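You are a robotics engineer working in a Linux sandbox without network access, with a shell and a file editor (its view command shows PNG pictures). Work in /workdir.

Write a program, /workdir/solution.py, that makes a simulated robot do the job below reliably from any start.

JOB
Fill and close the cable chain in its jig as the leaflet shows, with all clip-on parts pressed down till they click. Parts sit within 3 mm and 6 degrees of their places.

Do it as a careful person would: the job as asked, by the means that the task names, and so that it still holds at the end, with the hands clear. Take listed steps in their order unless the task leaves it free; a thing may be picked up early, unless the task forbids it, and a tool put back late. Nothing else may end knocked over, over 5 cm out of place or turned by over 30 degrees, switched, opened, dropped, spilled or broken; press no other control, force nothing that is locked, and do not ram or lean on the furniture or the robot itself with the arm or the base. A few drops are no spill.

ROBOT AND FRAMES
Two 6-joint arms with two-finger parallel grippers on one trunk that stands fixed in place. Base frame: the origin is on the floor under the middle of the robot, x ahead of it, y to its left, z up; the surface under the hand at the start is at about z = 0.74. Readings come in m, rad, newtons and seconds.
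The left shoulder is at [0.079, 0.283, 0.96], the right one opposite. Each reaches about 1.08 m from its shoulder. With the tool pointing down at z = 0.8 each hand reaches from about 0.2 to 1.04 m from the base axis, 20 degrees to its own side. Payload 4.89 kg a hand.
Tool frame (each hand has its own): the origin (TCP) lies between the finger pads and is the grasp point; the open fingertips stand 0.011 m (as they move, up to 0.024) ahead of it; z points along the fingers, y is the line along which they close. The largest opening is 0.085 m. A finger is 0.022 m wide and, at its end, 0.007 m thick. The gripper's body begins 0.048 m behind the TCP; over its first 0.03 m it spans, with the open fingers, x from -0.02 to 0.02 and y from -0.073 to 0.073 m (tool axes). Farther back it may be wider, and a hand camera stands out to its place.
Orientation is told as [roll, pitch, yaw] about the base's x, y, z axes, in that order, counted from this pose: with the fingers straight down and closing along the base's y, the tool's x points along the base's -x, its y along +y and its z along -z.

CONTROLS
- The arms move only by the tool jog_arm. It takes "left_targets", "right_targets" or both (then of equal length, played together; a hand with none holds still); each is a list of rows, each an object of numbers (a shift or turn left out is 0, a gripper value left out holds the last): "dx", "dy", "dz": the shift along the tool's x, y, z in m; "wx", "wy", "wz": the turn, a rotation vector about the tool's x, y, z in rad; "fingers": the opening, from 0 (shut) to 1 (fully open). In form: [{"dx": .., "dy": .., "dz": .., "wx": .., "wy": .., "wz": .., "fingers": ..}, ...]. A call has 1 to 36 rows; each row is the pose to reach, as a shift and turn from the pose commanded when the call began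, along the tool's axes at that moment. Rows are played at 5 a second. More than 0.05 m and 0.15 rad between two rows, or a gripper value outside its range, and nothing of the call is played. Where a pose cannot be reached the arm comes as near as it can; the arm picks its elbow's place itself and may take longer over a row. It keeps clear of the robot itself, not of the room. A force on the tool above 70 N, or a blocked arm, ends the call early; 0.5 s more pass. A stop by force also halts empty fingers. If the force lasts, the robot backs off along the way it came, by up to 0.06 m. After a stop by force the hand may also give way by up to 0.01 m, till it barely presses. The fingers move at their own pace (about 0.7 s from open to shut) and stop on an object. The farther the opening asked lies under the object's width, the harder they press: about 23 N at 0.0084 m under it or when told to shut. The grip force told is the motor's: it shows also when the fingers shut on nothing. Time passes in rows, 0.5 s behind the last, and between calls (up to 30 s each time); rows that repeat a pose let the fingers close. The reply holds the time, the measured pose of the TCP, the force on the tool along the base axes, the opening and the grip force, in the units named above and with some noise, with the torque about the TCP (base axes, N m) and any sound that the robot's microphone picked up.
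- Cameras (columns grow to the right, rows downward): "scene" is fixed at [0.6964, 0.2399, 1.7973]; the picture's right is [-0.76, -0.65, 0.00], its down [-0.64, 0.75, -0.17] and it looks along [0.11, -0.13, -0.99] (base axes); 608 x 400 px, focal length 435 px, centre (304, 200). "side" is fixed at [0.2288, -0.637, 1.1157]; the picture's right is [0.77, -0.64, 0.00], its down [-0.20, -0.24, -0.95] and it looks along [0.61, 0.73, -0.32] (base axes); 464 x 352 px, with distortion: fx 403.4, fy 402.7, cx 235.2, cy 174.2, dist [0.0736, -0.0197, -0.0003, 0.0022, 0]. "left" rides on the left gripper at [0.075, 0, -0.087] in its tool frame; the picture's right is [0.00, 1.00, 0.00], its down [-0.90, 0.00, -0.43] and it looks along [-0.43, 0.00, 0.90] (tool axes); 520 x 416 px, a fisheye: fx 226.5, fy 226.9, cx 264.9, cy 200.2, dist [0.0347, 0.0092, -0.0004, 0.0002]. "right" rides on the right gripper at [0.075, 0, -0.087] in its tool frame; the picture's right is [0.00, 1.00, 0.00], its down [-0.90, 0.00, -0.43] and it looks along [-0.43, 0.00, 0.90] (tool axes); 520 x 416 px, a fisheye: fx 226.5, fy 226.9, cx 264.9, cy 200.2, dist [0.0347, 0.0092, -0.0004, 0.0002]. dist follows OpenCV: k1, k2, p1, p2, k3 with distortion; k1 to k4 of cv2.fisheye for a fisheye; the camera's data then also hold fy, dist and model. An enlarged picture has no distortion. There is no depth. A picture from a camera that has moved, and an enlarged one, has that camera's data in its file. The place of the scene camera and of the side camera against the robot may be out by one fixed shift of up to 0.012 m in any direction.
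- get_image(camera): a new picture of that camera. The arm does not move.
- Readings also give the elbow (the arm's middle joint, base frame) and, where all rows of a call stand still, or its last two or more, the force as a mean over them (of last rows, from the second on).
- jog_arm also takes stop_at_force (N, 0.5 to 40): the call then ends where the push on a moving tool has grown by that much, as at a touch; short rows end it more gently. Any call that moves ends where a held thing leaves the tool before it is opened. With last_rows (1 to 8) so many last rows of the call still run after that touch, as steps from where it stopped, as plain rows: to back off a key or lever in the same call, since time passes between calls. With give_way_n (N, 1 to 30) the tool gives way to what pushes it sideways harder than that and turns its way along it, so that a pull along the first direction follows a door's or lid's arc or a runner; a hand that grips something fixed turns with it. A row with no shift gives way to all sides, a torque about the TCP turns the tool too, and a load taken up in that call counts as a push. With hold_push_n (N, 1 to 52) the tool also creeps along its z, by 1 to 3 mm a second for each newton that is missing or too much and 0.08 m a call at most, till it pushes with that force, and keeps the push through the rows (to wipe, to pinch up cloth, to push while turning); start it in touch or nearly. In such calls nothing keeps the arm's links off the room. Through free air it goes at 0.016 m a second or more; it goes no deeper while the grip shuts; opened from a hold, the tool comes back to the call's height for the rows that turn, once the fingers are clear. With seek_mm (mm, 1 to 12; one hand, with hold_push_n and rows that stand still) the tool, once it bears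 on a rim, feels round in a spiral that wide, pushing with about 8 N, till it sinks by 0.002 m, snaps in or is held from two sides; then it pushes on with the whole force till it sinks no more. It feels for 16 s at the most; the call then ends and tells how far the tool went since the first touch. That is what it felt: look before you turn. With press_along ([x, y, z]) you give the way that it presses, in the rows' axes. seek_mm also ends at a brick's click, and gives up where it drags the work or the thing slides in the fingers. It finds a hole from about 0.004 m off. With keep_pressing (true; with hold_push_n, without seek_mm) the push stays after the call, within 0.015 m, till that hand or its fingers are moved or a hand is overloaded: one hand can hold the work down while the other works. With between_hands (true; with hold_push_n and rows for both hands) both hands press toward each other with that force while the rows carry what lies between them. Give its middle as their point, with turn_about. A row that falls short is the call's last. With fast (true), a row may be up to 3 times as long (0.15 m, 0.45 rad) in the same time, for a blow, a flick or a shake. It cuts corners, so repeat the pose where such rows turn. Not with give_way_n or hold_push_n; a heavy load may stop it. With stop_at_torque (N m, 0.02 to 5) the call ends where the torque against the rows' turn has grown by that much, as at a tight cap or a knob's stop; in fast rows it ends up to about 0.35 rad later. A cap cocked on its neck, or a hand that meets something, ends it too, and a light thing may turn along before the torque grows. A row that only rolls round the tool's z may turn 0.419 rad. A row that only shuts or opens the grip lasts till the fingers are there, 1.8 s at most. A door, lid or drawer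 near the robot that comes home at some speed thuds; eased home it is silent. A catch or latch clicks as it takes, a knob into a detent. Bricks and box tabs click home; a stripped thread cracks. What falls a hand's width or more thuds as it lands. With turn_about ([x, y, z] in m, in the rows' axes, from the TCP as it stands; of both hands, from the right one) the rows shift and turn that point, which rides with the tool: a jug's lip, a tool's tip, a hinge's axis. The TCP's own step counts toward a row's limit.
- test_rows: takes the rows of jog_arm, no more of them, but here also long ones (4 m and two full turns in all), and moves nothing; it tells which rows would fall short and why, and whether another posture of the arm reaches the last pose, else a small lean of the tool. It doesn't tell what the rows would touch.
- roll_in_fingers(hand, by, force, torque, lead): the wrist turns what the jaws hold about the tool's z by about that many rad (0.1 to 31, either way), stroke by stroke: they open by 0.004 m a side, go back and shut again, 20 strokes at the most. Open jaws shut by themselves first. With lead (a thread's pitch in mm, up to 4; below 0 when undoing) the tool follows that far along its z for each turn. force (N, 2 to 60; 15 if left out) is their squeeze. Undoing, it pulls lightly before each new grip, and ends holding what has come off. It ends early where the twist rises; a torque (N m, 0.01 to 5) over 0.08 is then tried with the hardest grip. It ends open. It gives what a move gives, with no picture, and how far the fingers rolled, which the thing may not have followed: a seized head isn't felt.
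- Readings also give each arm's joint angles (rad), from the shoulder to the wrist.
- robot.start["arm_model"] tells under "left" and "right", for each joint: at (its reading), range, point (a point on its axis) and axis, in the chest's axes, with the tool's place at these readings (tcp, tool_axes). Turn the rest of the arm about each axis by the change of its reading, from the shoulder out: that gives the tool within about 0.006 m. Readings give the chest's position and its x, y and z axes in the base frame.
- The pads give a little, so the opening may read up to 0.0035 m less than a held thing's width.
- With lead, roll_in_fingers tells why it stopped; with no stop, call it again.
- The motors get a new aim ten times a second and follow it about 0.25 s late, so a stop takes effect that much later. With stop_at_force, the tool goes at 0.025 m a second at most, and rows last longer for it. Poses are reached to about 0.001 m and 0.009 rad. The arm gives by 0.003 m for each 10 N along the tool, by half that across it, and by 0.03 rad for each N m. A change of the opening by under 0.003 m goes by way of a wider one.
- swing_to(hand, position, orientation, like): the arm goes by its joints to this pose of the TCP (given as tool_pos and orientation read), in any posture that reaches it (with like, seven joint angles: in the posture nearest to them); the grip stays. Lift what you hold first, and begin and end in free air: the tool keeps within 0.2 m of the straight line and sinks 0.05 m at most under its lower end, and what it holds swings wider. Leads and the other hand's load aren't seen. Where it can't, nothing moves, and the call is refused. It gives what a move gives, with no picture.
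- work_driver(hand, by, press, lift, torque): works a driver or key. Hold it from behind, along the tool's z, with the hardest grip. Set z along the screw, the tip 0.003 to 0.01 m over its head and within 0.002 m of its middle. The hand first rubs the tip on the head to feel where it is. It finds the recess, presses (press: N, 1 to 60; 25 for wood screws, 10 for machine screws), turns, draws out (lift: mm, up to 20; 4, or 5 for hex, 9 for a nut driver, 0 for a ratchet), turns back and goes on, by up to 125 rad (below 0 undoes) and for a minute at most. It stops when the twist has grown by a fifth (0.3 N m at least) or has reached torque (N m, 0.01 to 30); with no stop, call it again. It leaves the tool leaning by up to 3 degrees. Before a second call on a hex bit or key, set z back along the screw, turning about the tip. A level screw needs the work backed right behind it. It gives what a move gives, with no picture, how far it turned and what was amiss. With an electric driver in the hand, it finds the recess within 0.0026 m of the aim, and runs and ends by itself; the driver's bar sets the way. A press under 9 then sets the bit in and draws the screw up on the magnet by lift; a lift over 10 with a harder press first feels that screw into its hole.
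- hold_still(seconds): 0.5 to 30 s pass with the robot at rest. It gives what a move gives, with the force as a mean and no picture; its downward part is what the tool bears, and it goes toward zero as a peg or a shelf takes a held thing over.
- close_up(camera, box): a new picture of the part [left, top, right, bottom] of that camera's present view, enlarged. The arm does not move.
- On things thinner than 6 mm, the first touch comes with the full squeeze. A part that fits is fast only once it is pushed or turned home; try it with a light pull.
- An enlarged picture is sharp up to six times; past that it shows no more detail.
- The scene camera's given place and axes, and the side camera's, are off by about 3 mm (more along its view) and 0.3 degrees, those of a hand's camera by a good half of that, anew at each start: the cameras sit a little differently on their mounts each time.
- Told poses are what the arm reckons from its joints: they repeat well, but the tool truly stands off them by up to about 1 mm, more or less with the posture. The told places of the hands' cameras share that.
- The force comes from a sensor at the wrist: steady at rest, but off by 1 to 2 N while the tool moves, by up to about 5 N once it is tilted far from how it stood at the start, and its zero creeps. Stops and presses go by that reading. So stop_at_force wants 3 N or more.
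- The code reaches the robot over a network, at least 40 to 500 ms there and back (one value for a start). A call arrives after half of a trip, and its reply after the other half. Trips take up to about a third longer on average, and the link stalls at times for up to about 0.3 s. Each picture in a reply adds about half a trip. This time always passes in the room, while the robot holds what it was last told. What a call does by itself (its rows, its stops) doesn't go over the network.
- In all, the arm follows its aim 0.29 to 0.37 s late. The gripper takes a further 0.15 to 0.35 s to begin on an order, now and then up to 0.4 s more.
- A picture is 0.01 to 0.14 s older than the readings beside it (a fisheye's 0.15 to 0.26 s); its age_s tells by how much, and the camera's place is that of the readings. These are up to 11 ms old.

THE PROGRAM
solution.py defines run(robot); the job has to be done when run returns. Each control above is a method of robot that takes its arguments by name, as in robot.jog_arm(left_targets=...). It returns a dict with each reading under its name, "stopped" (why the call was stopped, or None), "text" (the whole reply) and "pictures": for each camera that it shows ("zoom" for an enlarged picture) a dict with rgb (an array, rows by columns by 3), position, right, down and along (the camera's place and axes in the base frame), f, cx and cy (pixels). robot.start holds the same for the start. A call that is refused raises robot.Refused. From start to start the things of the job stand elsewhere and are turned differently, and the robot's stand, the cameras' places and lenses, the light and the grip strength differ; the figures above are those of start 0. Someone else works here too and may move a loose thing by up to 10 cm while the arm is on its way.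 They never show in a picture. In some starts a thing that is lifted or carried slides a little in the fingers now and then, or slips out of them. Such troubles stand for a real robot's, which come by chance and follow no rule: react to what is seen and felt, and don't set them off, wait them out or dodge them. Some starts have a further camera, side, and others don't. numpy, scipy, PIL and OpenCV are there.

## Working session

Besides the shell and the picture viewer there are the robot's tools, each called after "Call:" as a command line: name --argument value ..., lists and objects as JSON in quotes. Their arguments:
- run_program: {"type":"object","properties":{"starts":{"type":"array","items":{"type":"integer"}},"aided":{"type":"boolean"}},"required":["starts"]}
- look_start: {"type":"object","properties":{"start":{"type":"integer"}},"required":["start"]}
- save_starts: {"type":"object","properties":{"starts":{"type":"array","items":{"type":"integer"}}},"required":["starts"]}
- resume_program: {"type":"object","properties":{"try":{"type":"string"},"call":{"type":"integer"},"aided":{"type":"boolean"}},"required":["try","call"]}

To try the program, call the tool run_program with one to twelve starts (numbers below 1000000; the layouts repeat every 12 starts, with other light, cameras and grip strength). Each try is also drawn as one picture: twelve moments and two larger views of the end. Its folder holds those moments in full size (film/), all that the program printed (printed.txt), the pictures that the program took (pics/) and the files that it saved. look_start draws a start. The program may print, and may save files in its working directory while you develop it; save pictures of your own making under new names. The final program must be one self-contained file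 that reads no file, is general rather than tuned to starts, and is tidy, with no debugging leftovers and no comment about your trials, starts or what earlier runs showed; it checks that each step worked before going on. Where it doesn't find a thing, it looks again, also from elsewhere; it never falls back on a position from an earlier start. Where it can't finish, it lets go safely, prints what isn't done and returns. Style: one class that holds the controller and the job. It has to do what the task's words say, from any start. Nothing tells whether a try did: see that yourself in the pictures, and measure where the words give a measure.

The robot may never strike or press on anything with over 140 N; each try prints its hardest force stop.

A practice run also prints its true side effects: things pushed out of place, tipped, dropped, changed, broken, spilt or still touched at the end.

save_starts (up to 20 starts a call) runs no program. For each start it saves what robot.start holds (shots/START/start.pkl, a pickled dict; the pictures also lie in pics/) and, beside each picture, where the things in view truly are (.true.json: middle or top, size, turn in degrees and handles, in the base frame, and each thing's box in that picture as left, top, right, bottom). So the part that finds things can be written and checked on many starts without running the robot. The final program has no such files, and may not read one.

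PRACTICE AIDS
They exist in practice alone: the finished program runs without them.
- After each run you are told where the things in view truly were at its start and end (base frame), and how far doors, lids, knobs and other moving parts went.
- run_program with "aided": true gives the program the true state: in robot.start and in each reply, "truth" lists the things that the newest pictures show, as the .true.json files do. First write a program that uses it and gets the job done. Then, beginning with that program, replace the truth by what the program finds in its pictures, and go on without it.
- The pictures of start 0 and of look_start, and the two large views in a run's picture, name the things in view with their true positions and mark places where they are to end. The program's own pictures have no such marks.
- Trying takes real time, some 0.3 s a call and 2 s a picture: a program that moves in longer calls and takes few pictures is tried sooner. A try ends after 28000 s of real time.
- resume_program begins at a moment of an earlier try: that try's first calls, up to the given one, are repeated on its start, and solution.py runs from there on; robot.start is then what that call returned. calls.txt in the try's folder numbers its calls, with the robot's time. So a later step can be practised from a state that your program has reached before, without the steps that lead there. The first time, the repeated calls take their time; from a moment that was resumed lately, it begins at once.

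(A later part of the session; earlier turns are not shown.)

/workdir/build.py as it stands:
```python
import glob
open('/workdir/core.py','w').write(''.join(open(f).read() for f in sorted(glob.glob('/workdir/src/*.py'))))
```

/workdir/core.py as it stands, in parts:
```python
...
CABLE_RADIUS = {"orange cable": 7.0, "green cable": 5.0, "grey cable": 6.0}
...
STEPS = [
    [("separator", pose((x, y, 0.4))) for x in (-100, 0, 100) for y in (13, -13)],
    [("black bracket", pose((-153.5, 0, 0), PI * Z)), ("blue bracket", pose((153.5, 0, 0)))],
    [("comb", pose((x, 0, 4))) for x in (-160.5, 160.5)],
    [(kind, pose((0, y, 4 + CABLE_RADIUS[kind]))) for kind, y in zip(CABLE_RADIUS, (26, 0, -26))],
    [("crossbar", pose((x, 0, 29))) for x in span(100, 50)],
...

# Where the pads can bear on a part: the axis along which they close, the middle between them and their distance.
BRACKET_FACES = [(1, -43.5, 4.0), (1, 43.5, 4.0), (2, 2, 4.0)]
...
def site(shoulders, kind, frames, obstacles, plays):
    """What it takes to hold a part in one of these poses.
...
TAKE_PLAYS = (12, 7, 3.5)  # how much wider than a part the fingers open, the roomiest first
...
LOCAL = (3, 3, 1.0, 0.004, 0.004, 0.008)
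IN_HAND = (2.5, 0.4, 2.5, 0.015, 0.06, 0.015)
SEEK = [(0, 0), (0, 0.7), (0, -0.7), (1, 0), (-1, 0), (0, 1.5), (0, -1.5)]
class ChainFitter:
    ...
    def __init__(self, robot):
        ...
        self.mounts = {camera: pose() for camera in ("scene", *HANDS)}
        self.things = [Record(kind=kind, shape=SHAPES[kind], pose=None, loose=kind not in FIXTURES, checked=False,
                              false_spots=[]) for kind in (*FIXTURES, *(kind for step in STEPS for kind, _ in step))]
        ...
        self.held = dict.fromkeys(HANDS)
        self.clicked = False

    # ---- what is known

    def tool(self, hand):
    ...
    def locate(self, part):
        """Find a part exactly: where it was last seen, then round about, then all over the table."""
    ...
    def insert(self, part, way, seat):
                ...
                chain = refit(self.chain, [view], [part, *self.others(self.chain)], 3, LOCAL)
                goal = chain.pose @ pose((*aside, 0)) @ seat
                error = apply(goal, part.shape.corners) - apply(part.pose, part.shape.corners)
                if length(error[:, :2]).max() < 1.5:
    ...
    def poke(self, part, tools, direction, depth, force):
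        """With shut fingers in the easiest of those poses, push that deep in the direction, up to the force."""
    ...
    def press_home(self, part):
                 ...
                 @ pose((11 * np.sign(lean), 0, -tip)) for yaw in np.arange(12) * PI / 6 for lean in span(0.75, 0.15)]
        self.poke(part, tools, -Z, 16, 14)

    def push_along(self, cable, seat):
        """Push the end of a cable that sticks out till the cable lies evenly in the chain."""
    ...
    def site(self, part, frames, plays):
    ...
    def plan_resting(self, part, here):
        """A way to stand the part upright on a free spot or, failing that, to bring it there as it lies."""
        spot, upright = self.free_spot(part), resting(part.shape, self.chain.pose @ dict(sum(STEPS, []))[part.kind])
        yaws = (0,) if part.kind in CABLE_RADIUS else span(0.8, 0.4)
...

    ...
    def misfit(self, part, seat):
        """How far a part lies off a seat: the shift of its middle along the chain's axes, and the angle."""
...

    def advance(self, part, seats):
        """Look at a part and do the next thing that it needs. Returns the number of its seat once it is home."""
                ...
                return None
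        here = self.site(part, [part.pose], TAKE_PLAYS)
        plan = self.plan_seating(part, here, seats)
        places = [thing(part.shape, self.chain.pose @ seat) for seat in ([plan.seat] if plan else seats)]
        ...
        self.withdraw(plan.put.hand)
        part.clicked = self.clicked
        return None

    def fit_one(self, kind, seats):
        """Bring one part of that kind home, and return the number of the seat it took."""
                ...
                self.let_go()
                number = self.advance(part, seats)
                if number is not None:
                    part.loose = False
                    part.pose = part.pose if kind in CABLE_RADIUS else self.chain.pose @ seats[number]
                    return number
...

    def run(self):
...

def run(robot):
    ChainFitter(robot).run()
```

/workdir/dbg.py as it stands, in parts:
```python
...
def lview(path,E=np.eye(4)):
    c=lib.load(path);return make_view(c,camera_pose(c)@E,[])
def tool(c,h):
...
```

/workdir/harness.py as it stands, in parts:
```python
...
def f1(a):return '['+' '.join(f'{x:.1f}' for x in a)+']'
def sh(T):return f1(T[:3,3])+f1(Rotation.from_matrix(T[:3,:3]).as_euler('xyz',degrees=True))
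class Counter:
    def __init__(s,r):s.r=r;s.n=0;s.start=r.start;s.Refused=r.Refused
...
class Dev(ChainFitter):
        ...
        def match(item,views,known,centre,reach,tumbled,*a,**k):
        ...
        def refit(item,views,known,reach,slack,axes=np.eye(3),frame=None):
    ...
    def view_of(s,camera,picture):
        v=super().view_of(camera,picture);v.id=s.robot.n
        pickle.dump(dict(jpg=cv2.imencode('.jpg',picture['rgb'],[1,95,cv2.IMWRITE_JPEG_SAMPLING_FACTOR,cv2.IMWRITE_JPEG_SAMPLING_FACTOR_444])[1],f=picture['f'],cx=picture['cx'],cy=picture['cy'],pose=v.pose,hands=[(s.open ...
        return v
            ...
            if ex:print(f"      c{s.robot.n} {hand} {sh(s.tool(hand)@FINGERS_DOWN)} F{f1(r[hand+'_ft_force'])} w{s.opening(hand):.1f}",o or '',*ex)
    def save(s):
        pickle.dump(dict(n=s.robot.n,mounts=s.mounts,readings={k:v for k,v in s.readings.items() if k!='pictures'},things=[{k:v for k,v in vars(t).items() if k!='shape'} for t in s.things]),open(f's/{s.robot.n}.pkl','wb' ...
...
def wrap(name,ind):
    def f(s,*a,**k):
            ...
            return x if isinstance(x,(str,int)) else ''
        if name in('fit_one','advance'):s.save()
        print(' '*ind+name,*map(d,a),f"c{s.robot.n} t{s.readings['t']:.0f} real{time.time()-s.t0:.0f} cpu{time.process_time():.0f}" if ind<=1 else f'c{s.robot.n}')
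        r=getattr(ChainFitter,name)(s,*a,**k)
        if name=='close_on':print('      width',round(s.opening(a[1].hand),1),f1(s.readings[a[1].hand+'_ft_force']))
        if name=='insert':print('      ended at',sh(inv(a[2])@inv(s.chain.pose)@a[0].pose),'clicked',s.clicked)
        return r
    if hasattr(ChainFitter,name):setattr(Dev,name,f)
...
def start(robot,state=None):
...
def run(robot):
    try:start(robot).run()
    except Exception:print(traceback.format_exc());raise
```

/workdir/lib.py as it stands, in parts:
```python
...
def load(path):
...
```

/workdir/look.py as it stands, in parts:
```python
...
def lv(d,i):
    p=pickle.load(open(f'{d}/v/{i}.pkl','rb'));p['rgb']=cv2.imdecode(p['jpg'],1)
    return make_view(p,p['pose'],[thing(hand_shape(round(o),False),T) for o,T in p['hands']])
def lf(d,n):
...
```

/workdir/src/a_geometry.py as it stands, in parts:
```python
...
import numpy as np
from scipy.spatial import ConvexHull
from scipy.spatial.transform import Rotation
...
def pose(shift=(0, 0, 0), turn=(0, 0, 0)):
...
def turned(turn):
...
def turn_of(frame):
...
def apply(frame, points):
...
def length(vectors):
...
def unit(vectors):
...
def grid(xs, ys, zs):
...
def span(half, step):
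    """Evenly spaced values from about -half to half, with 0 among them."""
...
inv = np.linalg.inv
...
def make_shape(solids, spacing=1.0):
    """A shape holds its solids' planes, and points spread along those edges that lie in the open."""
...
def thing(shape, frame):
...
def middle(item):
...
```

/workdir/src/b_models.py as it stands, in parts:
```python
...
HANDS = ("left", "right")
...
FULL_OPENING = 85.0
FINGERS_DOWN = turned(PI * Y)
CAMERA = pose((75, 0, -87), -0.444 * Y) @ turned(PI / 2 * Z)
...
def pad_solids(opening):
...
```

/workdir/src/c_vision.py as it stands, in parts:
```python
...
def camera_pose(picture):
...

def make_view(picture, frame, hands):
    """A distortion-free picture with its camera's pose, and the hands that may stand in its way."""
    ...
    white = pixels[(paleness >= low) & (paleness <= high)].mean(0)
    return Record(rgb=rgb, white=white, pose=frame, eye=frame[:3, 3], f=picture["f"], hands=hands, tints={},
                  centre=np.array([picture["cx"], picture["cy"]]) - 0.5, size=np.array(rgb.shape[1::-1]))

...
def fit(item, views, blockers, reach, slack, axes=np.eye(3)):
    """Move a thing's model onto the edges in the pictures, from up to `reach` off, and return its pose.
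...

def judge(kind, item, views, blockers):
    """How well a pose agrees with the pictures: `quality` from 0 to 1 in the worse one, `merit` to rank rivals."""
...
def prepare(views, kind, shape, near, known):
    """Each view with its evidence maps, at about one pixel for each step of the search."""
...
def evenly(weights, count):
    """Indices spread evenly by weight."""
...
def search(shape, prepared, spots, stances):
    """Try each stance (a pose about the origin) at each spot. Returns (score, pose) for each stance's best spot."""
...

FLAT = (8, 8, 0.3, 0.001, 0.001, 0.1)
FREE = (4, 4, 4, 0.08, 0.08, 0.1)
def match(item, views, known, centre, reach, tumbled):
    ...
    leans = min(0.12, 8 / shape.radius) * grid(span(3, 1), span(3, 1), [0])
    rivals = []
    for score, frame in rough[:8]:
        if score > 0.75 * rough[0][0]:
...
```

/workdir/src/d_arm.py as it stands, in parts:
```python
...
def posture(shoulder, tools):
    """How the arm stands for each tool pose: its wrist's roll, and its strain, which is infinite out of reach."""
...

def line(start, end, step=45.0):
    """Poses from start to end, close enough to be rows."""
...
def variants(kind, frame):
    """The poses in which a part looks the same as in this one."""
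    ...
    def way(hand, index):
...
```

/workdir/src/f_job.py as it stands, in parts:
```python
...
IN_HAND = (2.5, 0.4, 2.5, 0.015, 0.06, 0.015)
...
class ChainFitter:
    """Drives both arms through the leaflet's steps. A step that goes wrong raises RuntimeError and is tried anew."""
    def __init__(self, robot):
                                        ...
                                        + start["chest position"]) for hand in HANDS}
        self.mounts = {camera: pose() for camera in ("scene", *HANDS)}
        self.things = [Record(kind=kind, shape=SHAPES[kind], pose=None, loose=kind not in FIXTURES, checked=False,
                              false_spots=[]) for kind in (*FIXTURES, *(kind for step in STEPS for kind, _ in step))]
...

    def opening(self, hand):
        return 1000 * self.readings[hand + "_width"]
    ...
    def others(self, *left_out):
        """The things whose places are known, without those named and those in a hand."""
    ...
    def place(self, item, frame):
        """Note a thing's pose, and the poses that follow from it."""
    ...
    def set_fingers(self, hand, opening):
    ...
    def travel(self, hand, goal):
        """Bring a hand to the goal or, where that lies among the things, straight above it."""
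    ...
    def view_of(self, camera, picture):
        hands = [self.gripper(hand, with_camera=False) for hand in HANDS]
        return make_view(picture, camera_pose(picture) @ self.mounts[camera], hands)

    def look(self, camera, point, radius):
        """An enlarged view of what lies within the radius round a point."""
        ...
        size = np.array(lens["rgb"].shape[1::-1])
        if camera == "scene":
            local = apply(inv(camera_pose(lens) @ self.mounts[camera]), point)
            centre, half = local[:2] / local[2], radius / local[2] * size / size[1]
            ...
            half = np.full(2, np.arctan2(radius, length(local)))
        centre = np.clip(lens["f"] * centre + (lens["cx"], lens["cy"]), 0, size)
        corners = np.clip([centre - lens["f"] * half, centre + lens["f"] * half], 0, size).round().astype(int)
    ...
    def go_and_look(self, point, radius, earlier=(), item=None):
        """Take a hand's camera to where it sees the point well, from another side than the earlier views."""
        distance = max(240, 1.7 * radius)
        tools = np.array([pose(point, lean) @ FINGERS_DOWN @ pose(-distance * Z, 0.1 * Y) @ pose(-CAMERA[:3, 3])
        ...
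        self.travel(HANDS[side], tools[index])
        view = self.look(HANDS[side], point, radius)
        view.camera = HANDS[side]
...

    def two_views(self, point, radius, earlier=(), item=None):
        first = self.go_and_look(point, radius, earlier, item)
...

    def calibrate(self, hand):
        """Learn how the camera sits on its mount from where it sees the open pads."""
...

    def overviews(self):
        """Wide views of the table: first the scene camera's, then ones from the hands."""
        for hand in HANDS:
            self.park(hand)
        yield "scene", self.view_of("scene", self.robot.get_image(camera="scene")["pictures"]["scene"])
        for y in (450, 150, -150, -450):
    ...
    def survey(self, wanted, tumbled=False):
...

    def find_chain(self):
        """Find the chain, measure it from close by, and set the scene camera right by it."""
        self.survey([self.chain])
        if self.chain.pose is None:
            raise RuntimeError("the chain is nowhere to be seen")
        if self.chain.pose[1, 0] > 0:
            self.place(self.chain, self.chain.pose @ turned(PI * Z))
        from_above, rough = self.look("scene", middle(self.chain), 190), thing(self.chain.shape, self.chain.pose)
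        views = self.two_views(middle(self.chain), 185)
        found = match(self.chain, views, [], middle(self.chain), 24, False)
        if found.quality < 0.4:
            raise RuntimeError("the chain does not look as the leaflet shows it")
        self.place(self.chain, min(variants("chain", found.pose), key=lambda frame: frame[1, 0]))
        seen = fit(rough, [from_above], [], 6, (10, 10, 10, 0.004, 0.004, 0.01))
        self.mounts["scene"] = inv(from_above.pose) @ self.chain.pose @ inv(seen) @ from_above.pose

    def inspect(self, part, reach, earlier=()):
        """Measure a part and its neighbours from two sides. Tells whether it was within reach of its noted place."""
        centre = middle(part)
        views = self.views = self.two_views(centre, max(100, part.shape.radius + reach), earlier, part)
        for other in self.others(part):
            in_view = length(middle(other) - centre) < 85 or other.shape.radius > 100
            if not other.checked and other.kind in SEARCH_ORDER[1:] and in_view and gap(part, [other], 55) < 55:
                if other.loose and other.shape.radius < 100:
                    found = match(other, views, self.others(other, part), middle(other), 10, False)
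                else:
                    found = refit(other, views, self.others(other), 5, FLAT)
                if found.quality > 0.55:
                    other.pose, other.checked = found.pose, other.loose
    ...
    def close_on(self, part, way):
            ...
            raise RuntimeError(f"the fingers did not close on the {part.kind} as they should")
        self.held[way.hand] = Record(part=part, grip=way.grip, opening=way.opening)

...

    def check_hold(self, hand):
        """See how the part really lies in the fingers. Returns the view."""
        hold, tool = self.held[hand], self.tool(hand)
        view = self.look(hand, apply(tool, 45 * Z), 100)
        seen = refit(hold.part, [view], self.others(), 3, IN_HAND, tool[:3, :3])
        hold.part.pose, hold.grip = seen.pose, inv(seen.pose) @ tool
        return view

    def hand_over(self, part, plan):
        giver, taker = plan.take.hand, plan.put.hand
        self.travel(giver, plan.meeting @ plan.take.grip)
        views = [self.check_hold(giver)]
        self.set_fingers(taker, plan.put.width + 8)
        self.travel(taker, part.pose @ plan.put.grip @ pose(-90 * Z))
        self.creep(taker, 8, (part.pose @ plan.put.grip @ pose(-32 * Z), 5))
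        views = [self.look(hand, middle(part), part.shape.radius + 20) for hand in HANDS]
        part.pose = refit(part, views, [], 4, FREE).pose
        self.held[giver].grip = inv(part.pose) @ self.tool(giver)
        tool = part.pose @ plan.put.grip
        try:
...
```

```bash
cd /workdir && cat > ed.py <<'EOF'
def sub(f,a,b,n=1):
    f='/workdir/'+({'a':'src/a_geometry.py','b':'src/b_models.py','c':'src/c_vision.py','d':'src/d_arm.py','f':'src/f_job.py'}.get(f,f));s=open(f).read()
    assert s.count(a)==n,(f,s.count(a),a[:80]);open(f,'w').write(s.replace(a,b))
def cut(f,a,z,b):
    """replace from the start of a up to (not including) z"""
    f='/workdir/'+({'a':'src/a_geometry.py','b':'src/b_models.py','c':'src/c_vision.py','d':'src/d_arm.py','f':'src/f_job.py'}.get(f,f));s=open(f).read()
    assert s.count(a)==1,(f,s.count(a),a);i=s.index(a);j=s.index(z,i+1) if z else len(s);open(f,'w').write(s[:i]+b+s[j:])
EOF
cat > t.py <<'EOF'
from ed import *
sub('a','from scipy.spatial import','from scipy.optimize import least_squares\nfrom scipy.spatial import')
sub('c','def make_view(picture, frame, hands):','def make_view(camera, picture, frame, hands):')
sub('c','''    return Record(rgb=rgb, white=white, pose=frame, eye=frame[:3, 3], f=picture["f"], hands=hands, tints={},
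                  centre''','''    return Record(camera=camera, rgb=rgb, white=white, pose=frame, eye=frame[:3, 3], f=picture["f"], hands=hands,
                  tints={}, centre''')
sub('look.py','make_view(p,','make_view(p.get("camera"),p,')
sub('harness.py',"f=picture['f'],","camera=camera,f=picture['f'],")
sub('dbg.py','make_view(c,','make_view(None,c,')
sub('c','def judge(','''def reconcile(sightings, chain):
    """The small moves of the cameras and of the chain that explain where things were seen, by name.

    A sighting is a view, a thing, and the pose in which that view alone shows it.
    """
    slacks = {"chain": (20, 20, 0.5, 0.001, 0.001, 0.1), "scene": np.repeat((9, 0.005), 3),
              **dict.fromkeys(HANDS, np.repeat((2, 0.003), 3))}

    def moves(values):
        return {name: pose(*np.split(row * slack, 2)) for (name, slack), row in zip(slacks.items(), values.reshape(-1, 6))}

    def errors(values):
        moved, found = moves(values), [values]
        for view, item, seen in sightings:
            marks = item.shape.points[evenly(item.shape.outer, 25)]
            frame = inv(view.pose @ moved[view.camera]) @ item.pose @ (moved["chain"] if item is chain else pose())
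            found.append(170 * (unit(apply(frame, marks)) - unit(apply(inv(view.pose) @ seen, marks))).ravel())
        return np.concatenate(found)

    return moves(least_squares(errors, np.zeros(6 * len(slacks))).x)


def judge(''')
sub('c','FLAT = (8, 8, 0.3, 0.001, 0.001, 0.1)','FLAT = (8, 8, 0.02, 0.0001, 0.0001, 0.1)')
sub('c','''    rivals = []
''','''    rivals = [] if item.pose is None else [refit(item, views, known, 2.5, FREE if in_depth else FLAT)]
''')
sub('d','def line(start','''def viewpoint(point, distance, lean, yaw=0.0):
    """The tool pose whose camera sees the point past the fingertips."""
    return pose(point, lean) @ turned(yaw * Z) @ FINGERS_DOWN @ pose(-distance * Z, 0.1 * Y) @ pose(-CAMERA[:3, 3])


def line(start''')
sub('f','''        self.mounts = {camera: pose() for camera in ("scene", *HANDS)}
''','''        self.mounts = {camera: inv(self.carrier(camera)) @ camera_pose(start["pictures"][camera])
                       for camera in ("scene", *HANDS)}
''')
sub('f','''    def opening(self''','''    def carrier(self, camera):
        return self.tool(camera) if camera in HANDS else pose()

    def opening(self''')
sub('f','make_view(picture, camera_pose(picture) @ self.mounts[camera], hands)','make_view(camera, picture, self.carrier(camera) @ self.mounts[camera], hands)')
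cut('f','''        if camera == "scene":
''','''        centre = np.clip(''','''        local = apply(inv(self.carrier(camera) @ self.mounts[camera]), point)
        if lens.get("model") == "fisheye":
            centre = unit(local[:2]) * np.arctan2(length(local[:2]), local[2])
            half = np.full(2, np.arctan2(radius, length(local)))
        else:
            centre, half = local[:2] / local[2], radius / local[2] * size / size[1]
''')
cut('f','''        distance = max(240''','''        eyes =''','''        leans = grid(span(0.9, 0.15), span(0.9, 0.15), [0])
        tools = np.array([viewpoint(point, max(240, 1.7 * radius), lean) for lean in leans])
''')
cut('f','''        view = self.look(HANDS[side], point, radius)''','''    def two_views''','''        return self.look(HANDS[side], point, radius)

''')
cut('f','''    def calibrate(''','''    def overviews''','')
cut('f','''    def find_chain(''','''    def inspect''','''    def find_chain(self):
        """Measure the chain from all round. Those views, and one of each hand's pads, also set the cameras right."""
        chain, views = self.chain, []
        self.survey([chain])
        if chain.pose is None:
            raise RuntimeError("the chain is nowhere to be seen")
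        view = self.look("scene", middle(chain), 190)
        sightings = [(view, chain, fit(chain, [view], [], 6, (10, 10, 10, 0.004, 0.004, 0.01)))]
        for hand in HANDS:
            self.set_fingers(hand, FULL_OPENING)
            pads = thing(make_shape(pad_solids(self.opening(hand))), self.tool(hand))
            view = self.look(hand, pads.pose[:3, 3], 61)
            view.hands = []
            sightings.append((view, pads, fit(pads, [view], [], 4, (3, 3, 3, 0.003, 0.003, 0.003))))
            for lean, yaw in ((-0.35 * Y, -1.4), ((0.5, -0.2, 0), -0.4), ((-0.5, -0.2, 0), 0.4), (-0.35 * Y, 1.4)):
                tool = viewpoint(middle(chain), 270, lean, yaw)
                if np.isfinite(posture(self.shoulders[hand], tool).strain):
                    self.travel(hand, tool)
                    views.append(self.look(hand, middle(chain), 175))
        found = match(chain, views[:3], [], middle(chain), 24, False)
        if found.quality < 0.4:
            raise RuntimeError("the chain does not look as the leaflet shows it")
        sightings += [(view, chain, fit(found, [view], [], 4, FREE)) for view in views]
        moves = reconcile(sightings, chain)
        self.mounts = {camera: mount @ moves[camera] for camera, mount in self.mounts.items()}
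        self.place(chain, min(variants("chain", chain.pose @ moves["chain"]), key=lambda frame: frame[1, 0]))

''')
sub('f','''        sightings += [(view, chain, fit(found''','''        found.pose = max(variants("chain", found.pose), key=lambda frame: frame[:3, 0] @ chain.pose[:3, 0])
        sightings += [(view, chain, fit(found''')
sub('f','''            for hand in HANDS:
                self.calibrate(hand)
''','')
cut('f','''    def check_hold(''','''    def hand_over''','''    def check_hold(self, hand):
        """See how the part really lies in the fingers, where it may have slid or swung. Returns the view."""
        hold, tool, known = self.held[hand], self.tool(hand), self.others()
        part, axes = hold.part, tool[:3, :3]
        view = self.look(hand, apply(tool, 45 * Z), 100)
        rivals = [refit(part, [view], known, 3, IN_HAND, axes, tool @ inv(hold.planned))]
        if rivals[0].quality < 0.65:
            pivot = middle(rivals[0])
            swung = [turned(angle * axes[:, 1]) @ pose(-pivot) @ rivals[0].pose for angle in span(0.5, 0.05)]
            slid = search(part.shape, prepare([view], part.kind, part.shape, pivot, known),
                          pivot + grid(span(14, 0.7), [0], span(14, 0.7)) @ axes.T, swung)
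            rivals += [refit(part, [view], known, 3, IN_HAND, axes, frame) for _, frame in slid[:3]]
        seen = max(rivals, key=lambda rival: rival.quality - 0.08 * (rival is not rivals[0]))
        if seen.quality < 0.3:
            raise RuntimeError(f"the {part.kind} does not lie in the fingers as it should")
        part.pose, hold.grip = seen.pose, inv(seen.pose) @ tool
        return view

''')
sub('f','Record(part=part, grip=way.grip, opening=way.opening)','Record(part=part, grip=way.grip, planned=way.grip)')
EOF
python t.py; python - <<'EOF'
from harness import *
for k in range(12):
    s=pickle.load(open(f'shots/{k}/start.pkl','rb'));c=ChainFitter(Record(start=s))
    print(k,[f1((inv(CAMERA)@inv(c.tool(h))@camera_pose(s['pictures'][h]))[:3,3])+f1(1000*turn_of(inv(CAMERA)@inv(c.tool(h))@camera_pose(s['pictures'][h]))) for h in HANDS],[(p.get('model'),round(p['f']),p['rgb'].shape[1]) for n,p in s['pictures'].items() if n!='side'])
EOF
```

```text
0 ['[-0.3 -0.3 0.2][-1.0 0.5 2.2]', '[-0.5 -0.4 -0.1][-0.8 0.2 2.8]'] [(None, 435, 608), ('fisheye', 226, 520), ('fisheye', 226, 520)]
1 ['[-0.1 -0.3 0.3][-1.0 -1.6 0.6]', '[0.3 0.3 0.0][-1.9 -0.8 -1.1]'] [(None, 497, 608), ('fisheye', 226, 520), ('fisheye', 226, 520)]
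2 ['[0.0 -0.3 0.5][-1.6 1.2 -0.3]', '[0.1 -0.6 -0.1][-1.9 0.9 1.4]'] [(None, 397, 608), ('fisheye', 226, 520), ('fisheye', 226, 520)]
3 ['[-0.1 0.1 0.4][1.0 -0.1 -0.7]', '[-0.3 -0.6 -0.4][0.7 -0.2 -0.6]'] [(None, 415, 608), ('fisheye', 226, 520), ('fisheye', 226, 520)]
4 ['[-0.1 -0.0 0.3][-1.5 -0.7 2.8]', '[-0.3 -0.4 -0.2][-2.2 -1.0 3.1]'] [(None, 388, 608), ('fisheye', 226, 520), ('fisheye', 226, 520)]
5 ['[-0.2 0.0 0.7][0.1 -1.0 -0.3]', '[0.1 -0.8 -0.4][-0.7 -1.2 0.6]'] [(None, 411, 608), ('fisheye', 226, 520), ('fisheye', 226, 520)]
6 ['[0.0 -0.2 0.2][-0.4 -0.1 1.1]', '[0.0 0.6 0.2][-0.6 -0.1 1.2]'] [(None, 438, 608), ('fisheye', 226, 520), ('fisheye', 226, 520)]
7 ['[0.2 -0.1 0.4][-0.4 1.1 2.1]', '[-0.2 0.5 -0.0][-0.7 0.6 1.4]'] [(None, 422, 608), ('fisheye', 226, 520), ('fisheye', 226, 520)]
8 ['[-0.3 -0.4 0.3][-0.3 0.9 2.2]', '[0.9 -0.0 -0.1][-0.1 -0.3 1.5]'] [(None, 416, 608), ('fisheye', 226, 520), ('fisheye', 226, 520)]
9 ['[-0.0 -0.6 0.4][0.7 0.8 0.3]', '[-0.3 -0.4 -0.2][0.7 0.9 -0.3]'] [(None, 550, 608), ('fisheye', 226, 520), ('fisheye', 226, 520)]
10 ['[-0.0 -0.2 0.4][-1.4 -0.1 0.6]', '[-0.9 -0.0 0.0][-2.7 0.1 0.1]'] [(None, 384, 608), ('fisheye', 226, 520), ('fisheye', 226, 520)]
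11 ['[0.4 -0.2 0.7][-1.3 -1.1 -0.2]', '[-0.7 -0.1 -0.0][-1.0 -1.6 -0.3]'] [(None, 416, 608), ('fisheye', 226, 520), ('fisheye', 226, 520)]
```

```bash
cd /workdir && cat > t.py <<'EOF'
from ed import *
cut('f','''        self.mounts = {camera: inv(''','''        self.things =''','''        self.mounts = {"scene": camera_pose(start["pictures"]["scene"]), **dict.fromkeys(HANDS, CAMERA)}
''')
cut('f','''    def advance(self''','''        here = self.site(part, [part.pose], TAKE_PLAYS)
        plan = self.plan_seating''','''    def measure(self, part, views):
        """Note where a part that is in the chain lies against it. Tells whether the views show both well."""
        chain = refit(self.chain, views, self.others(self.chain), 3, LOCAL)
        seen = refit(part, views, self.others(part), 2.5, FREE if len(views) > 1 else SEATED)
        if min(chain.quality, seen.quality) < 0.45:
            return False
        part.pose = self.chain.pose @ inv(chain.pose) @ seen.pose
        return True

    def nearest_seat(self, part, seats):
        return int(np.argmin([length(self.misfit(part, seat)[0]) for seat in seats]))

    def advance(self, part, seats):
        """Look at a part and do the next thing that it needs. Tells whether it is home."""
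        self.locate(part)
        seat = seats[self.nearest_seat(part, seats)]
        if length(self.misfit(part, seat)[0][1:]) < 10:
            self.measure(part, self.views)
        shift, angle = self.misfit(part, seat)
        if part.kind in CABLE_RADIUS:
            if length(shift[1:]) < 4 and angle < 0.07:
                return abs(shift[0]) < 1.3 or self.push_along(part, seat)
        elif (part.clicked and length(shift) < 10) or (part.pressed and length(shift) < 2.5 and angle < 0.09):
            return True
        elif length(shift[:2]) < 2.5 and shift[2] < 8 and angle < 0.2 and not part.pressed:
            return self.press_home(part)
''')
cut('f','''        part.clicked = self.clicked
        return None''','''    def fit_one''','''        part.clicked, part.pressed = self.clicked, True
        if part.kind in CABLE_RADIUS or not self.measure(part, [self.look(plan.put.hand, middle(part), 100)]):
            return False
        shift, angle = self.misfit(part, plan.seat)
        return length(shift) < 2 and angle < 0.07

''')
cut('f','''                number = self.advance(part, seats)''','''                    part.pose = part.pose if kind''','''                if self.advance(part, seats):
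                    number, part.loose = self.nearest_seat(part, seats), False
''')
sub('f','''        self.poke(part, tools, -Z, 16, 14)
''','''        self.clicked = False
        self.poke(part, tools, -Z, 16, 14)
        part.clicked, part.pressed = self.clicked, True
''')
sub('f','IN_HAND = ','SEATED = (1.5, 1.5, 1.0, 0.01, 0.01, 0.02)\nIN_HAND = ')
sub('f','''                goal = chain.pose @ pose((*aside, 0)) @ seat
''','''                goal = (chain if chain.quality > 0.35 else self.chain).pose @ pose((*aside, 0)) @ seat
''')
sub('harness.py','''        if name in('fit_one','advance'):s.save()
''','''        if name in('fit_one','advance'):s.save()
        if name=='fit_one':s.tries=0
        if name=='advance':
            s.tries=getattr(s,'tries',0)+1
            if s.tries>LIMIT[0] or os.path.exists('/workdir/STOP') or os.path.exists('STOP'):raise Abort()
''')
sub('harness.py','class Counter:','LIMIT=[5]\nclass Abort(Exception):pass\nclass Counter:')
sub('harness.py','''    except Exception:''','''    except Abort:print('ABORT')
    except Exception:''')
sub('harness.py','''        if name=='close_on':''','''        if name=='find_chain':print('  chain',sh(s.chain.pose),*[sh(inv(CAMERA)@s.mounts[h]) for h in HANDS])
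        if name=='close_on':''')
sub('harness.py','def run(robot):\n    try:start(robot).run()','def run(robot,state=None):\n    try:start(robot,state).run()')
sub('harness.py','''    def save(s):''','''    def run(s):
        if s.chain.pose is None:return super().run()
        s.find_chain=lambda:None;sv=s.survey
        def once(*a):s.survey=sv
        s.survey=once
        for st in STEPS:st[:]=[(k,T) for k,T in st if not any(t.kind==k and not t.loose and length(s.misfit(t,T)[0])<9 for t in s.things)]
        return super().run()
    def save(s):''')
sub('f','dict(sum(STEPS, []))[part.kind]','SEAT_OF[part.kind]')
sub('b','''# Where the pads can bear''','''SEAT_OF = dict(sum(STEPS, []))

# Where the pads can bear''')
sub('b','''
]

SEAT_OF''','''
]
SEAT_OF''')
EOF
python t.py; python build.py; printf "import sys; sys.path.insert(0,'/workdir')\nfrom harness import run\n" > solution.py; python -c "import solution"; python -m pyflakes core.py 2>/dev/null
```

```text
(no output)
```

Call:
run_program --starts '[0]' --aided true

```text
start 0: the program ran to its end; ended at 1110 s after 480 calls; force stops 0; side effects: fill crossbar is still touched; picture: runs/011_start0/film.png
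truly, at the start (base frame, m): strain relief comb middle [0.933, 0.405, 0.766], turned -91.0 degrees; strain relief comb middle [0.932, 0.361, 0.766], turned -91.0 degrees; orange cable length middle [0.984, 0.13, 0.763], turned -96.0 degrees; green cable length middle [1.016, 0.126, 0.761], turned -96.0 degrees; grey cable length middle [1.048, 0.123, 0.762], turned -96.0 degrees; separator middle [0.736, 0.442, 0.768], turned -91.0 degrees; separator middle [0.734, 0.378, 0.768], turned -91.0 degrees; separator middle [0.776, 0.441, 0.768], turned -91.0 degrees; separator middle [0.774, 0.377, 0.768], turned -91.0 degrees; separator middle [0.816, 0.44, 0.768], turned -91.0 degrees; separator middle [0.814, 0.376, 0.768], turned -91.0 degrees; black end bracket middle [0.726, 0.162, 0.758], turned -108.0 degrees; blue end bracket middle [0.701, 0.054, 0.758], turned -113.0 degrees; crossbar middle [0.696, -0.2, 0.758], turned 0.0 degrees; crossbar middle [1.006, -0.145, 0.746], turned 146.0 degrees; crossbar middle [0.889, -0.128, 0.746], turned 88.0 degrees
truly, at the end (base frame, m): strain relief comb middle [0.87, 0.26, 0.77], turned -90.0 degrees; strain relief comb middle [0.871, -0.06, 0.77], turned -89.0 degrees; orange cable length middle [0.896, 0.1, 0.762], turned -90.0 degrees; green cable length middle [0.87, 0.1, 0.76], turned -90.0 degrees; grey cable length middle [0.846, 0.099, 0.761], turned -90.0 degrees; separator middle [0.858, 0.1, 0.766], turned 90.0 degrees; separator middle [0.883, 0.2, 0.766], turned 90.0 degrees; separator middle [0.857, 0.2, 0.766], turned 90.0 degrees; separator middle [0.858, 0.0, 0.766], turned 90.0 degrees; separator middle [0.884, 0.1, 0.766], turned 90.0 degrees; separator middle [0.884, 0.0, 0.766], turned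 -90.0 degrees; black end bracket middle [0.87, 0.253, 0.767], turned -90.0 degrees; blue end bracket middle [0.871, -0.054, 0.767], turned -89.0 degrees; crossbar middle [0.871, 0.15, 0.784], turned 90.0 degrees; crossbar middle [0.871, 0.1, 0.784], turned 90.0 degrees; crossbar middle [0.889, -0.132, 0.746], turned 90.0 degrees
```

```bash
cd /workdir && grep -v -e 'refit#' -e 'match#' -e 'close_on' -e ' width' runs/011_start0/log.txt | cut -c1-170 | awk '/^fit_one separator/{n++} n<2||n>5||!/^ /'
```

```text
find_chain c0 t0 real0 cpu0
 survey  c0 t0 real0 cpu0
  chain [870.3 99.9 748.5][0.0 0.0 -90.1] [0.8 0.1 0.6][0.1 -0.2 -0.2] [-0.1 1.3 0.0][0.1 -0.0 0.0]
 survey  c20 t38 real49 cpu5
fit_one separator  c36 t46 real97 cpu23
  advance separator  c36
   take separator left cost 0.1+0.0 w3.2/15.2 tilt 1 tip[-0.5 0.0 24.0] c40
   insert separator left cost 0.1+0.0 w3.2/8.2 tilt 0 tip[-0.5 0.0 24.0]  c47
      c51 left [857.5 99.1 795.5][-0.1 -0.2 -90.2] F[0.1 0.0 0.9] w3.3 {'stop_at_force': 5} heard: snap FORCE
      ended at [-0.7 -0.0 -1.2][-0.2 -0.1 -0.1] clicked True
    MISFIT separator [0.5 0.0 -1.6] 0.1
fit_one separator  c54 t109 real164 cpu27
fit_one separator  c72 t153 real221 cpu30
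fit_one separator  c90 t196 real278 cpu32
fit_one separator  c108 t239 real341 cpu34
fit_one separator  c126 t282 real395 cpu37
  advance separator  c126
   take separator left cost 0.2+0.2 w3.2/15.2 tilt 15 tip[0.1 0.0 28.4] c130
   insert separator left cost 0.3+0.2 w3.2/8.2 tilt 15 tip[0.1 0.0 28.4]  c137
      c141 left [883.6 6.4 800.6][0.0 15.3 90.2] F[-0.2 0.4 1.2] w3.3 {'stop_at_force': 5} heard: snap FORCE
      ended at [-0.1 0.4 0.3][-0.0 -0.3 0.2] clicked True
    MISFIT separator [-0.2 -0.0 -0.5] 0.1
fit_one black bracket  c144 t321 real449 cpu39
  advance black bracket  c144
   take black bracket left cost 0.1+1.0 w4.0/16.0 tilt 0 tip[27.5 43.5 20.3] c148
   insert black bracket left cost 0.1+1.0 w4.0/9.0 tilt 0 tip[27.5 43.5 20.3]  c155
      c162 left [826.1 281.2 792.1][0.3 -0.6 90.6] F[-0.1 1.2 1.5] w4.0 {'stop_at_force': 5} heard: snap FORCE
      ended at [0.8 0.3 -0.8][-0.2 0.1 0.2] clicked True
    MISFIT black bracket [-0.0 0.1 -0.7] 0.5
fit_one blue bracket  c165 t368 real520 cpu44
  advance blue bracket  c165
   take blue bracket right cost 0.0+1.0 w4.0/16.0 tilt 1 tip[27.5 -43.5 20.3] c169
   insert blue bracket right cost 0.1+1.0 w4.0/9.0 tilt 0 tip[27.5 -43.5 20.3]  c177
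      c184 right [827.7 -82.5 791.9][0.1 0.9 90.5] F[-0.4 0.2 0.5] w4.0 {'stop_at_force': 5} heard: snap FORCE
      ended at [0.6 0.7 -0.8][0.1 -0.3 0.3] clicked True
    MISFIT blue bracket [-1.4 0.5 -1.5] 0.7
  advance blue bracket  c187
    MISFIT blue bracket [0.3 0.6 -0.6] 0.8
    MISFIT blue bracket [0.1 0.2 -0.9] 0.6
fit_one comb  c191 t428 real606 cpu52
  advance comb  c191
   take comb left cost 0.0+0.1 w5.0/17.0 tilt 0 tip[0.0 11.5 15.0] c196
   insert comb left cost 0.0+0.1 w5.0/10.0 tilt 0 tip[0.0 11.5 15.0]  c203
      c213 left [879.7 260.5 793.3][-0.0 -0.4 0.5] F[-0.1 -0.1 1.1] w4.8 {'stop_at_force': 5} FORCE
      c214 left [879.7 260.5 793.3][-0.0 -0.4 0.5] F[-0.1 0.0 1.6] w4.8 {'stop_at_force': 10} FORCE
      ended at [0.1 -0.9 0.2][0.3 0.0 0.5] clicked False
    MISFIT comb [0.5 0.4 -0.3] 0.1
fit_one comb  c217 t486 real696 cpu56
  advance comb  c217
   take comb left cost 0.0+0.0 w5.0/17.0 tilt 1 tip[0.0 11.5 16.0] c221
   set_down comb left cost 0.0+0.0 w5.0/17.0 tilt 0 tip[0.0 11.5 16.0] c228
      c231 left [720.1 45.3 785.5][-0.2 0.6 -24.7] F[-0.3 -0.1 0.9] w4.8 {'stop_at_force': 3.5} FORCE
  advance comb  c233
   take comb right cost 0.0+0.1 w5.0/17.0 tilt 0 tip[0.0 7.5 15.0] c237
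   insert comb right cost 0.0+0.1 w5.0/10.0 tilt 0 tip[0.0 7.5 15.0]  c245
      c250 right [862.0 -60.2 791.8][-0.2 0.3 -0.3] F[-0.3 0.4 0.3] w4.8 {'stop_at_force': 5} FORCE
      c251 right [862.1 -60.1 791.8][-0.2 0.3 -0.3] F[-0.7 0.4 0.8] w4.8 {'stop_at_force': 10} FORCE
      ended at [0.5 -0.0 -0.4][-0.1 0.1 -0.2] clicked False
    MISFIT comb [-0.9 0.3 -0.5] 0.2
fit_one orange cable  c254 t574 real834 cpu65
  advance orange cable  c254
   take orange cable left cost 0.3+0.0 w14.0/26.0 tilt 18 tip[-0.5 0.0 -5.0] c259
   insert orange cable left cost 0.1+0.0 w14.0/19.0 tilt 5 tip[-0.5 0.0 -5.0]  c266
      ended at [0.3 3.0 37.3][-0.5 -0.1 -0.2] clicked False
  advance orange cable  c272
    MISFIT orange cable [-0.9 0.1 2.5] 0.3
    MISFIT orange cable [-1.5 0.0 2.5] 0.4
   push_along orange cable  c276
  advance orange cable  c282
    MISFIT orange cable [-0.1 -0.6 1.9] 0.5
    MISFIT orange cable [-0.7 -0.3 2.0] 0.5
fit_one green cable  c286 t646 real933 cpu70
  advance green cable  c286
   take green cable left cost 0.6+0.9 w10.0/22.0 tilt 23 tip[30.4 0.0 -3.0] c290
   insert green cable left cost 1.1+0.9 w10.0/13.5 tilt 5 tip[30.4 0.0 -3.0]  c297
      ended at [-0.1 0.8 0.9][0.1 0.1 0.2] clicked False
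  advance green cable  c303
    MISFIT green cable [0.2 -0.1 1.9] 0.2
    MISFIT green cable [-0.3 -0.2 1.8] 0.1
fit_one grey cable  c307 t696 real1008 cpu78
  advance grey cable  c307
   take grey cable left cost 1.2+0.3 w12.0/24.0 tilt 32 tip[-0.5 0.0 -3.0] c311
   insert grey cable left cost 0.1+0.3 w12.0/17.0 tilt 0 tip[-0.5 0.0 -3.0]  c318
      ended at [0.6 -0.5 35.8][-0.4 -0.1 0.2] clicked False
  advance grey cable  c324
   take grey cable left cost 0.7+0.2 w12.0/24.0 tilt 17 tip[-1.1 0.0 -2.2] c333
Trying again: the fingers did not close on the grey cable as they should.
  advance grey cable  c341
   take grey cable left cost 1.0+2.4 w12.0/24.0 tilt 16 tip[61.5 0.0 -0.3] c350
Trying again: the fingers did not close on the grey cable as they should.
  advance grey cable  c358
    MISFIT grey cable [2.3 1.4 0.2] 1.0
    MISFIT grey cable [1.1 1.3 1.6] 0.7
fit_one crossbar  c362 t843 real1194 cpu108
  advance crossbar  c362
   take crossbar right cost 0.3+0.2 w19.8/31.8 tilt 15 tip[0.0 0.8 6.0] c367
   insert crossbar right cost 0.3+0.2 w19.8/24.8 tilt 15 tip[0.0 0.8 6.0]  c374
      c378 right [865.6 50.2 813.2][0.3 -14.5 -0.0] F[0.0 0.7 -0.4] w20.0 {'stop_at_force': 5} FORCE
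      c381 right [865.4 49.5 807.5][0.6 -15.0 -0.0] F[-1.1 0.6 -1.0] w20.0 {'stop_at_force': 5} heard: snap FORCE
      ended at [0.0 0.4 0.8][-0.1 0.4 0.2] clicked True
    MISFIT crossbar [-0.1 -0.0 1.0] 0.7
fit_one crossbar  c384 t892 real1261 cpu111
  advance crossbar  c384
   take crossbar left cost 0.1+0.1 w19.8/31.8 tilt 1 tip[0.0 0.0 5.1] c388
   insert crossbar left cost 0.0+0.1 w19.8/24.8 tilt 0 tip[0.0 0.0 5.1]  c396
      c400 left [870.4 150.0 807.2][-0.3 -0.0 0.3] F[0.1 1.7 0.1] w20.0 {'stop_at_force': 5} heard: snap FORCE
      ended at [-0.2 0.2 1.4][0.3 0.2 0.4] clicked True
    MISFIT crossbar [0.1 0.6 0.5] 0.7
fit_one crossbar  c403 t935 real1321 cpu112
  advance crossbar  c403
   take crossbar right cost 1.0+0.3 w19.8/31.8 tilt 29 tip[0.0 5.9 7.0] c408
   insert crossbar right cost 0.9+0.3 w19.8/24.8 tilt 30 tip[0.0 5.9 7.0]  c415
      c422 right [865.1 99.5 806.8][0.1 30.0 -179.9] F[-0.3 2.0 0.2] w20.0 {'stop_at_force': 5} heard: snap FORCE
      ended at [0.5 0.3 0.5][0.0 -0.0 0.2] clicked True
    MISFIT crossbar [-0.1 -0.1 0.4] 0.1
fit_one crossbar  c425 t991 real1403 cpu114
  advance crossbar  c425
   take crossbar right cost 1.1+1.6 w19.8/31.8 tilt 2 tip[0.0 20.0 8.6] c429
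Trying again: the fingers did not close on the crossbar as they should.
  advance crossbar  c436
   take crossbar right cost 0.9+1.6 w19.8/26.8 tilt 2 tip[0.0 20.0 8.6] c440
Trying again: the fingers did not close on the crossbar as they should.
  advance crossbar  c447
   take crossbar right cost 1.4+5.2 w19.8/31.8 tilt 14 tip[0.0 -17.1 11.1] c451
Trying again: the fingers did not close on the crossbar as they should.
  advance crossbar  c458
   take crossbar right cost 0.9+1.6 w19.8/31.8 tilt 3 tip[0.0 20.0 8.6] c462
Trying again: the fingers did not close on the crossbar as they should.
  advance crossbar  c469
   take crossbar right cost 1.5+1.3 w19.8/23.3 tilt 2 tip[0.0 -8.0 8.6] c473
      c480 right [882.6 -126.1 775.8][-1.9 0.9 -5.7] F[-0.9 0.0 2.0] w0.0 {'stop_at_force': 15} FORCE
Trying again: the crossbar slipped out of the fingers.
ABORT
```

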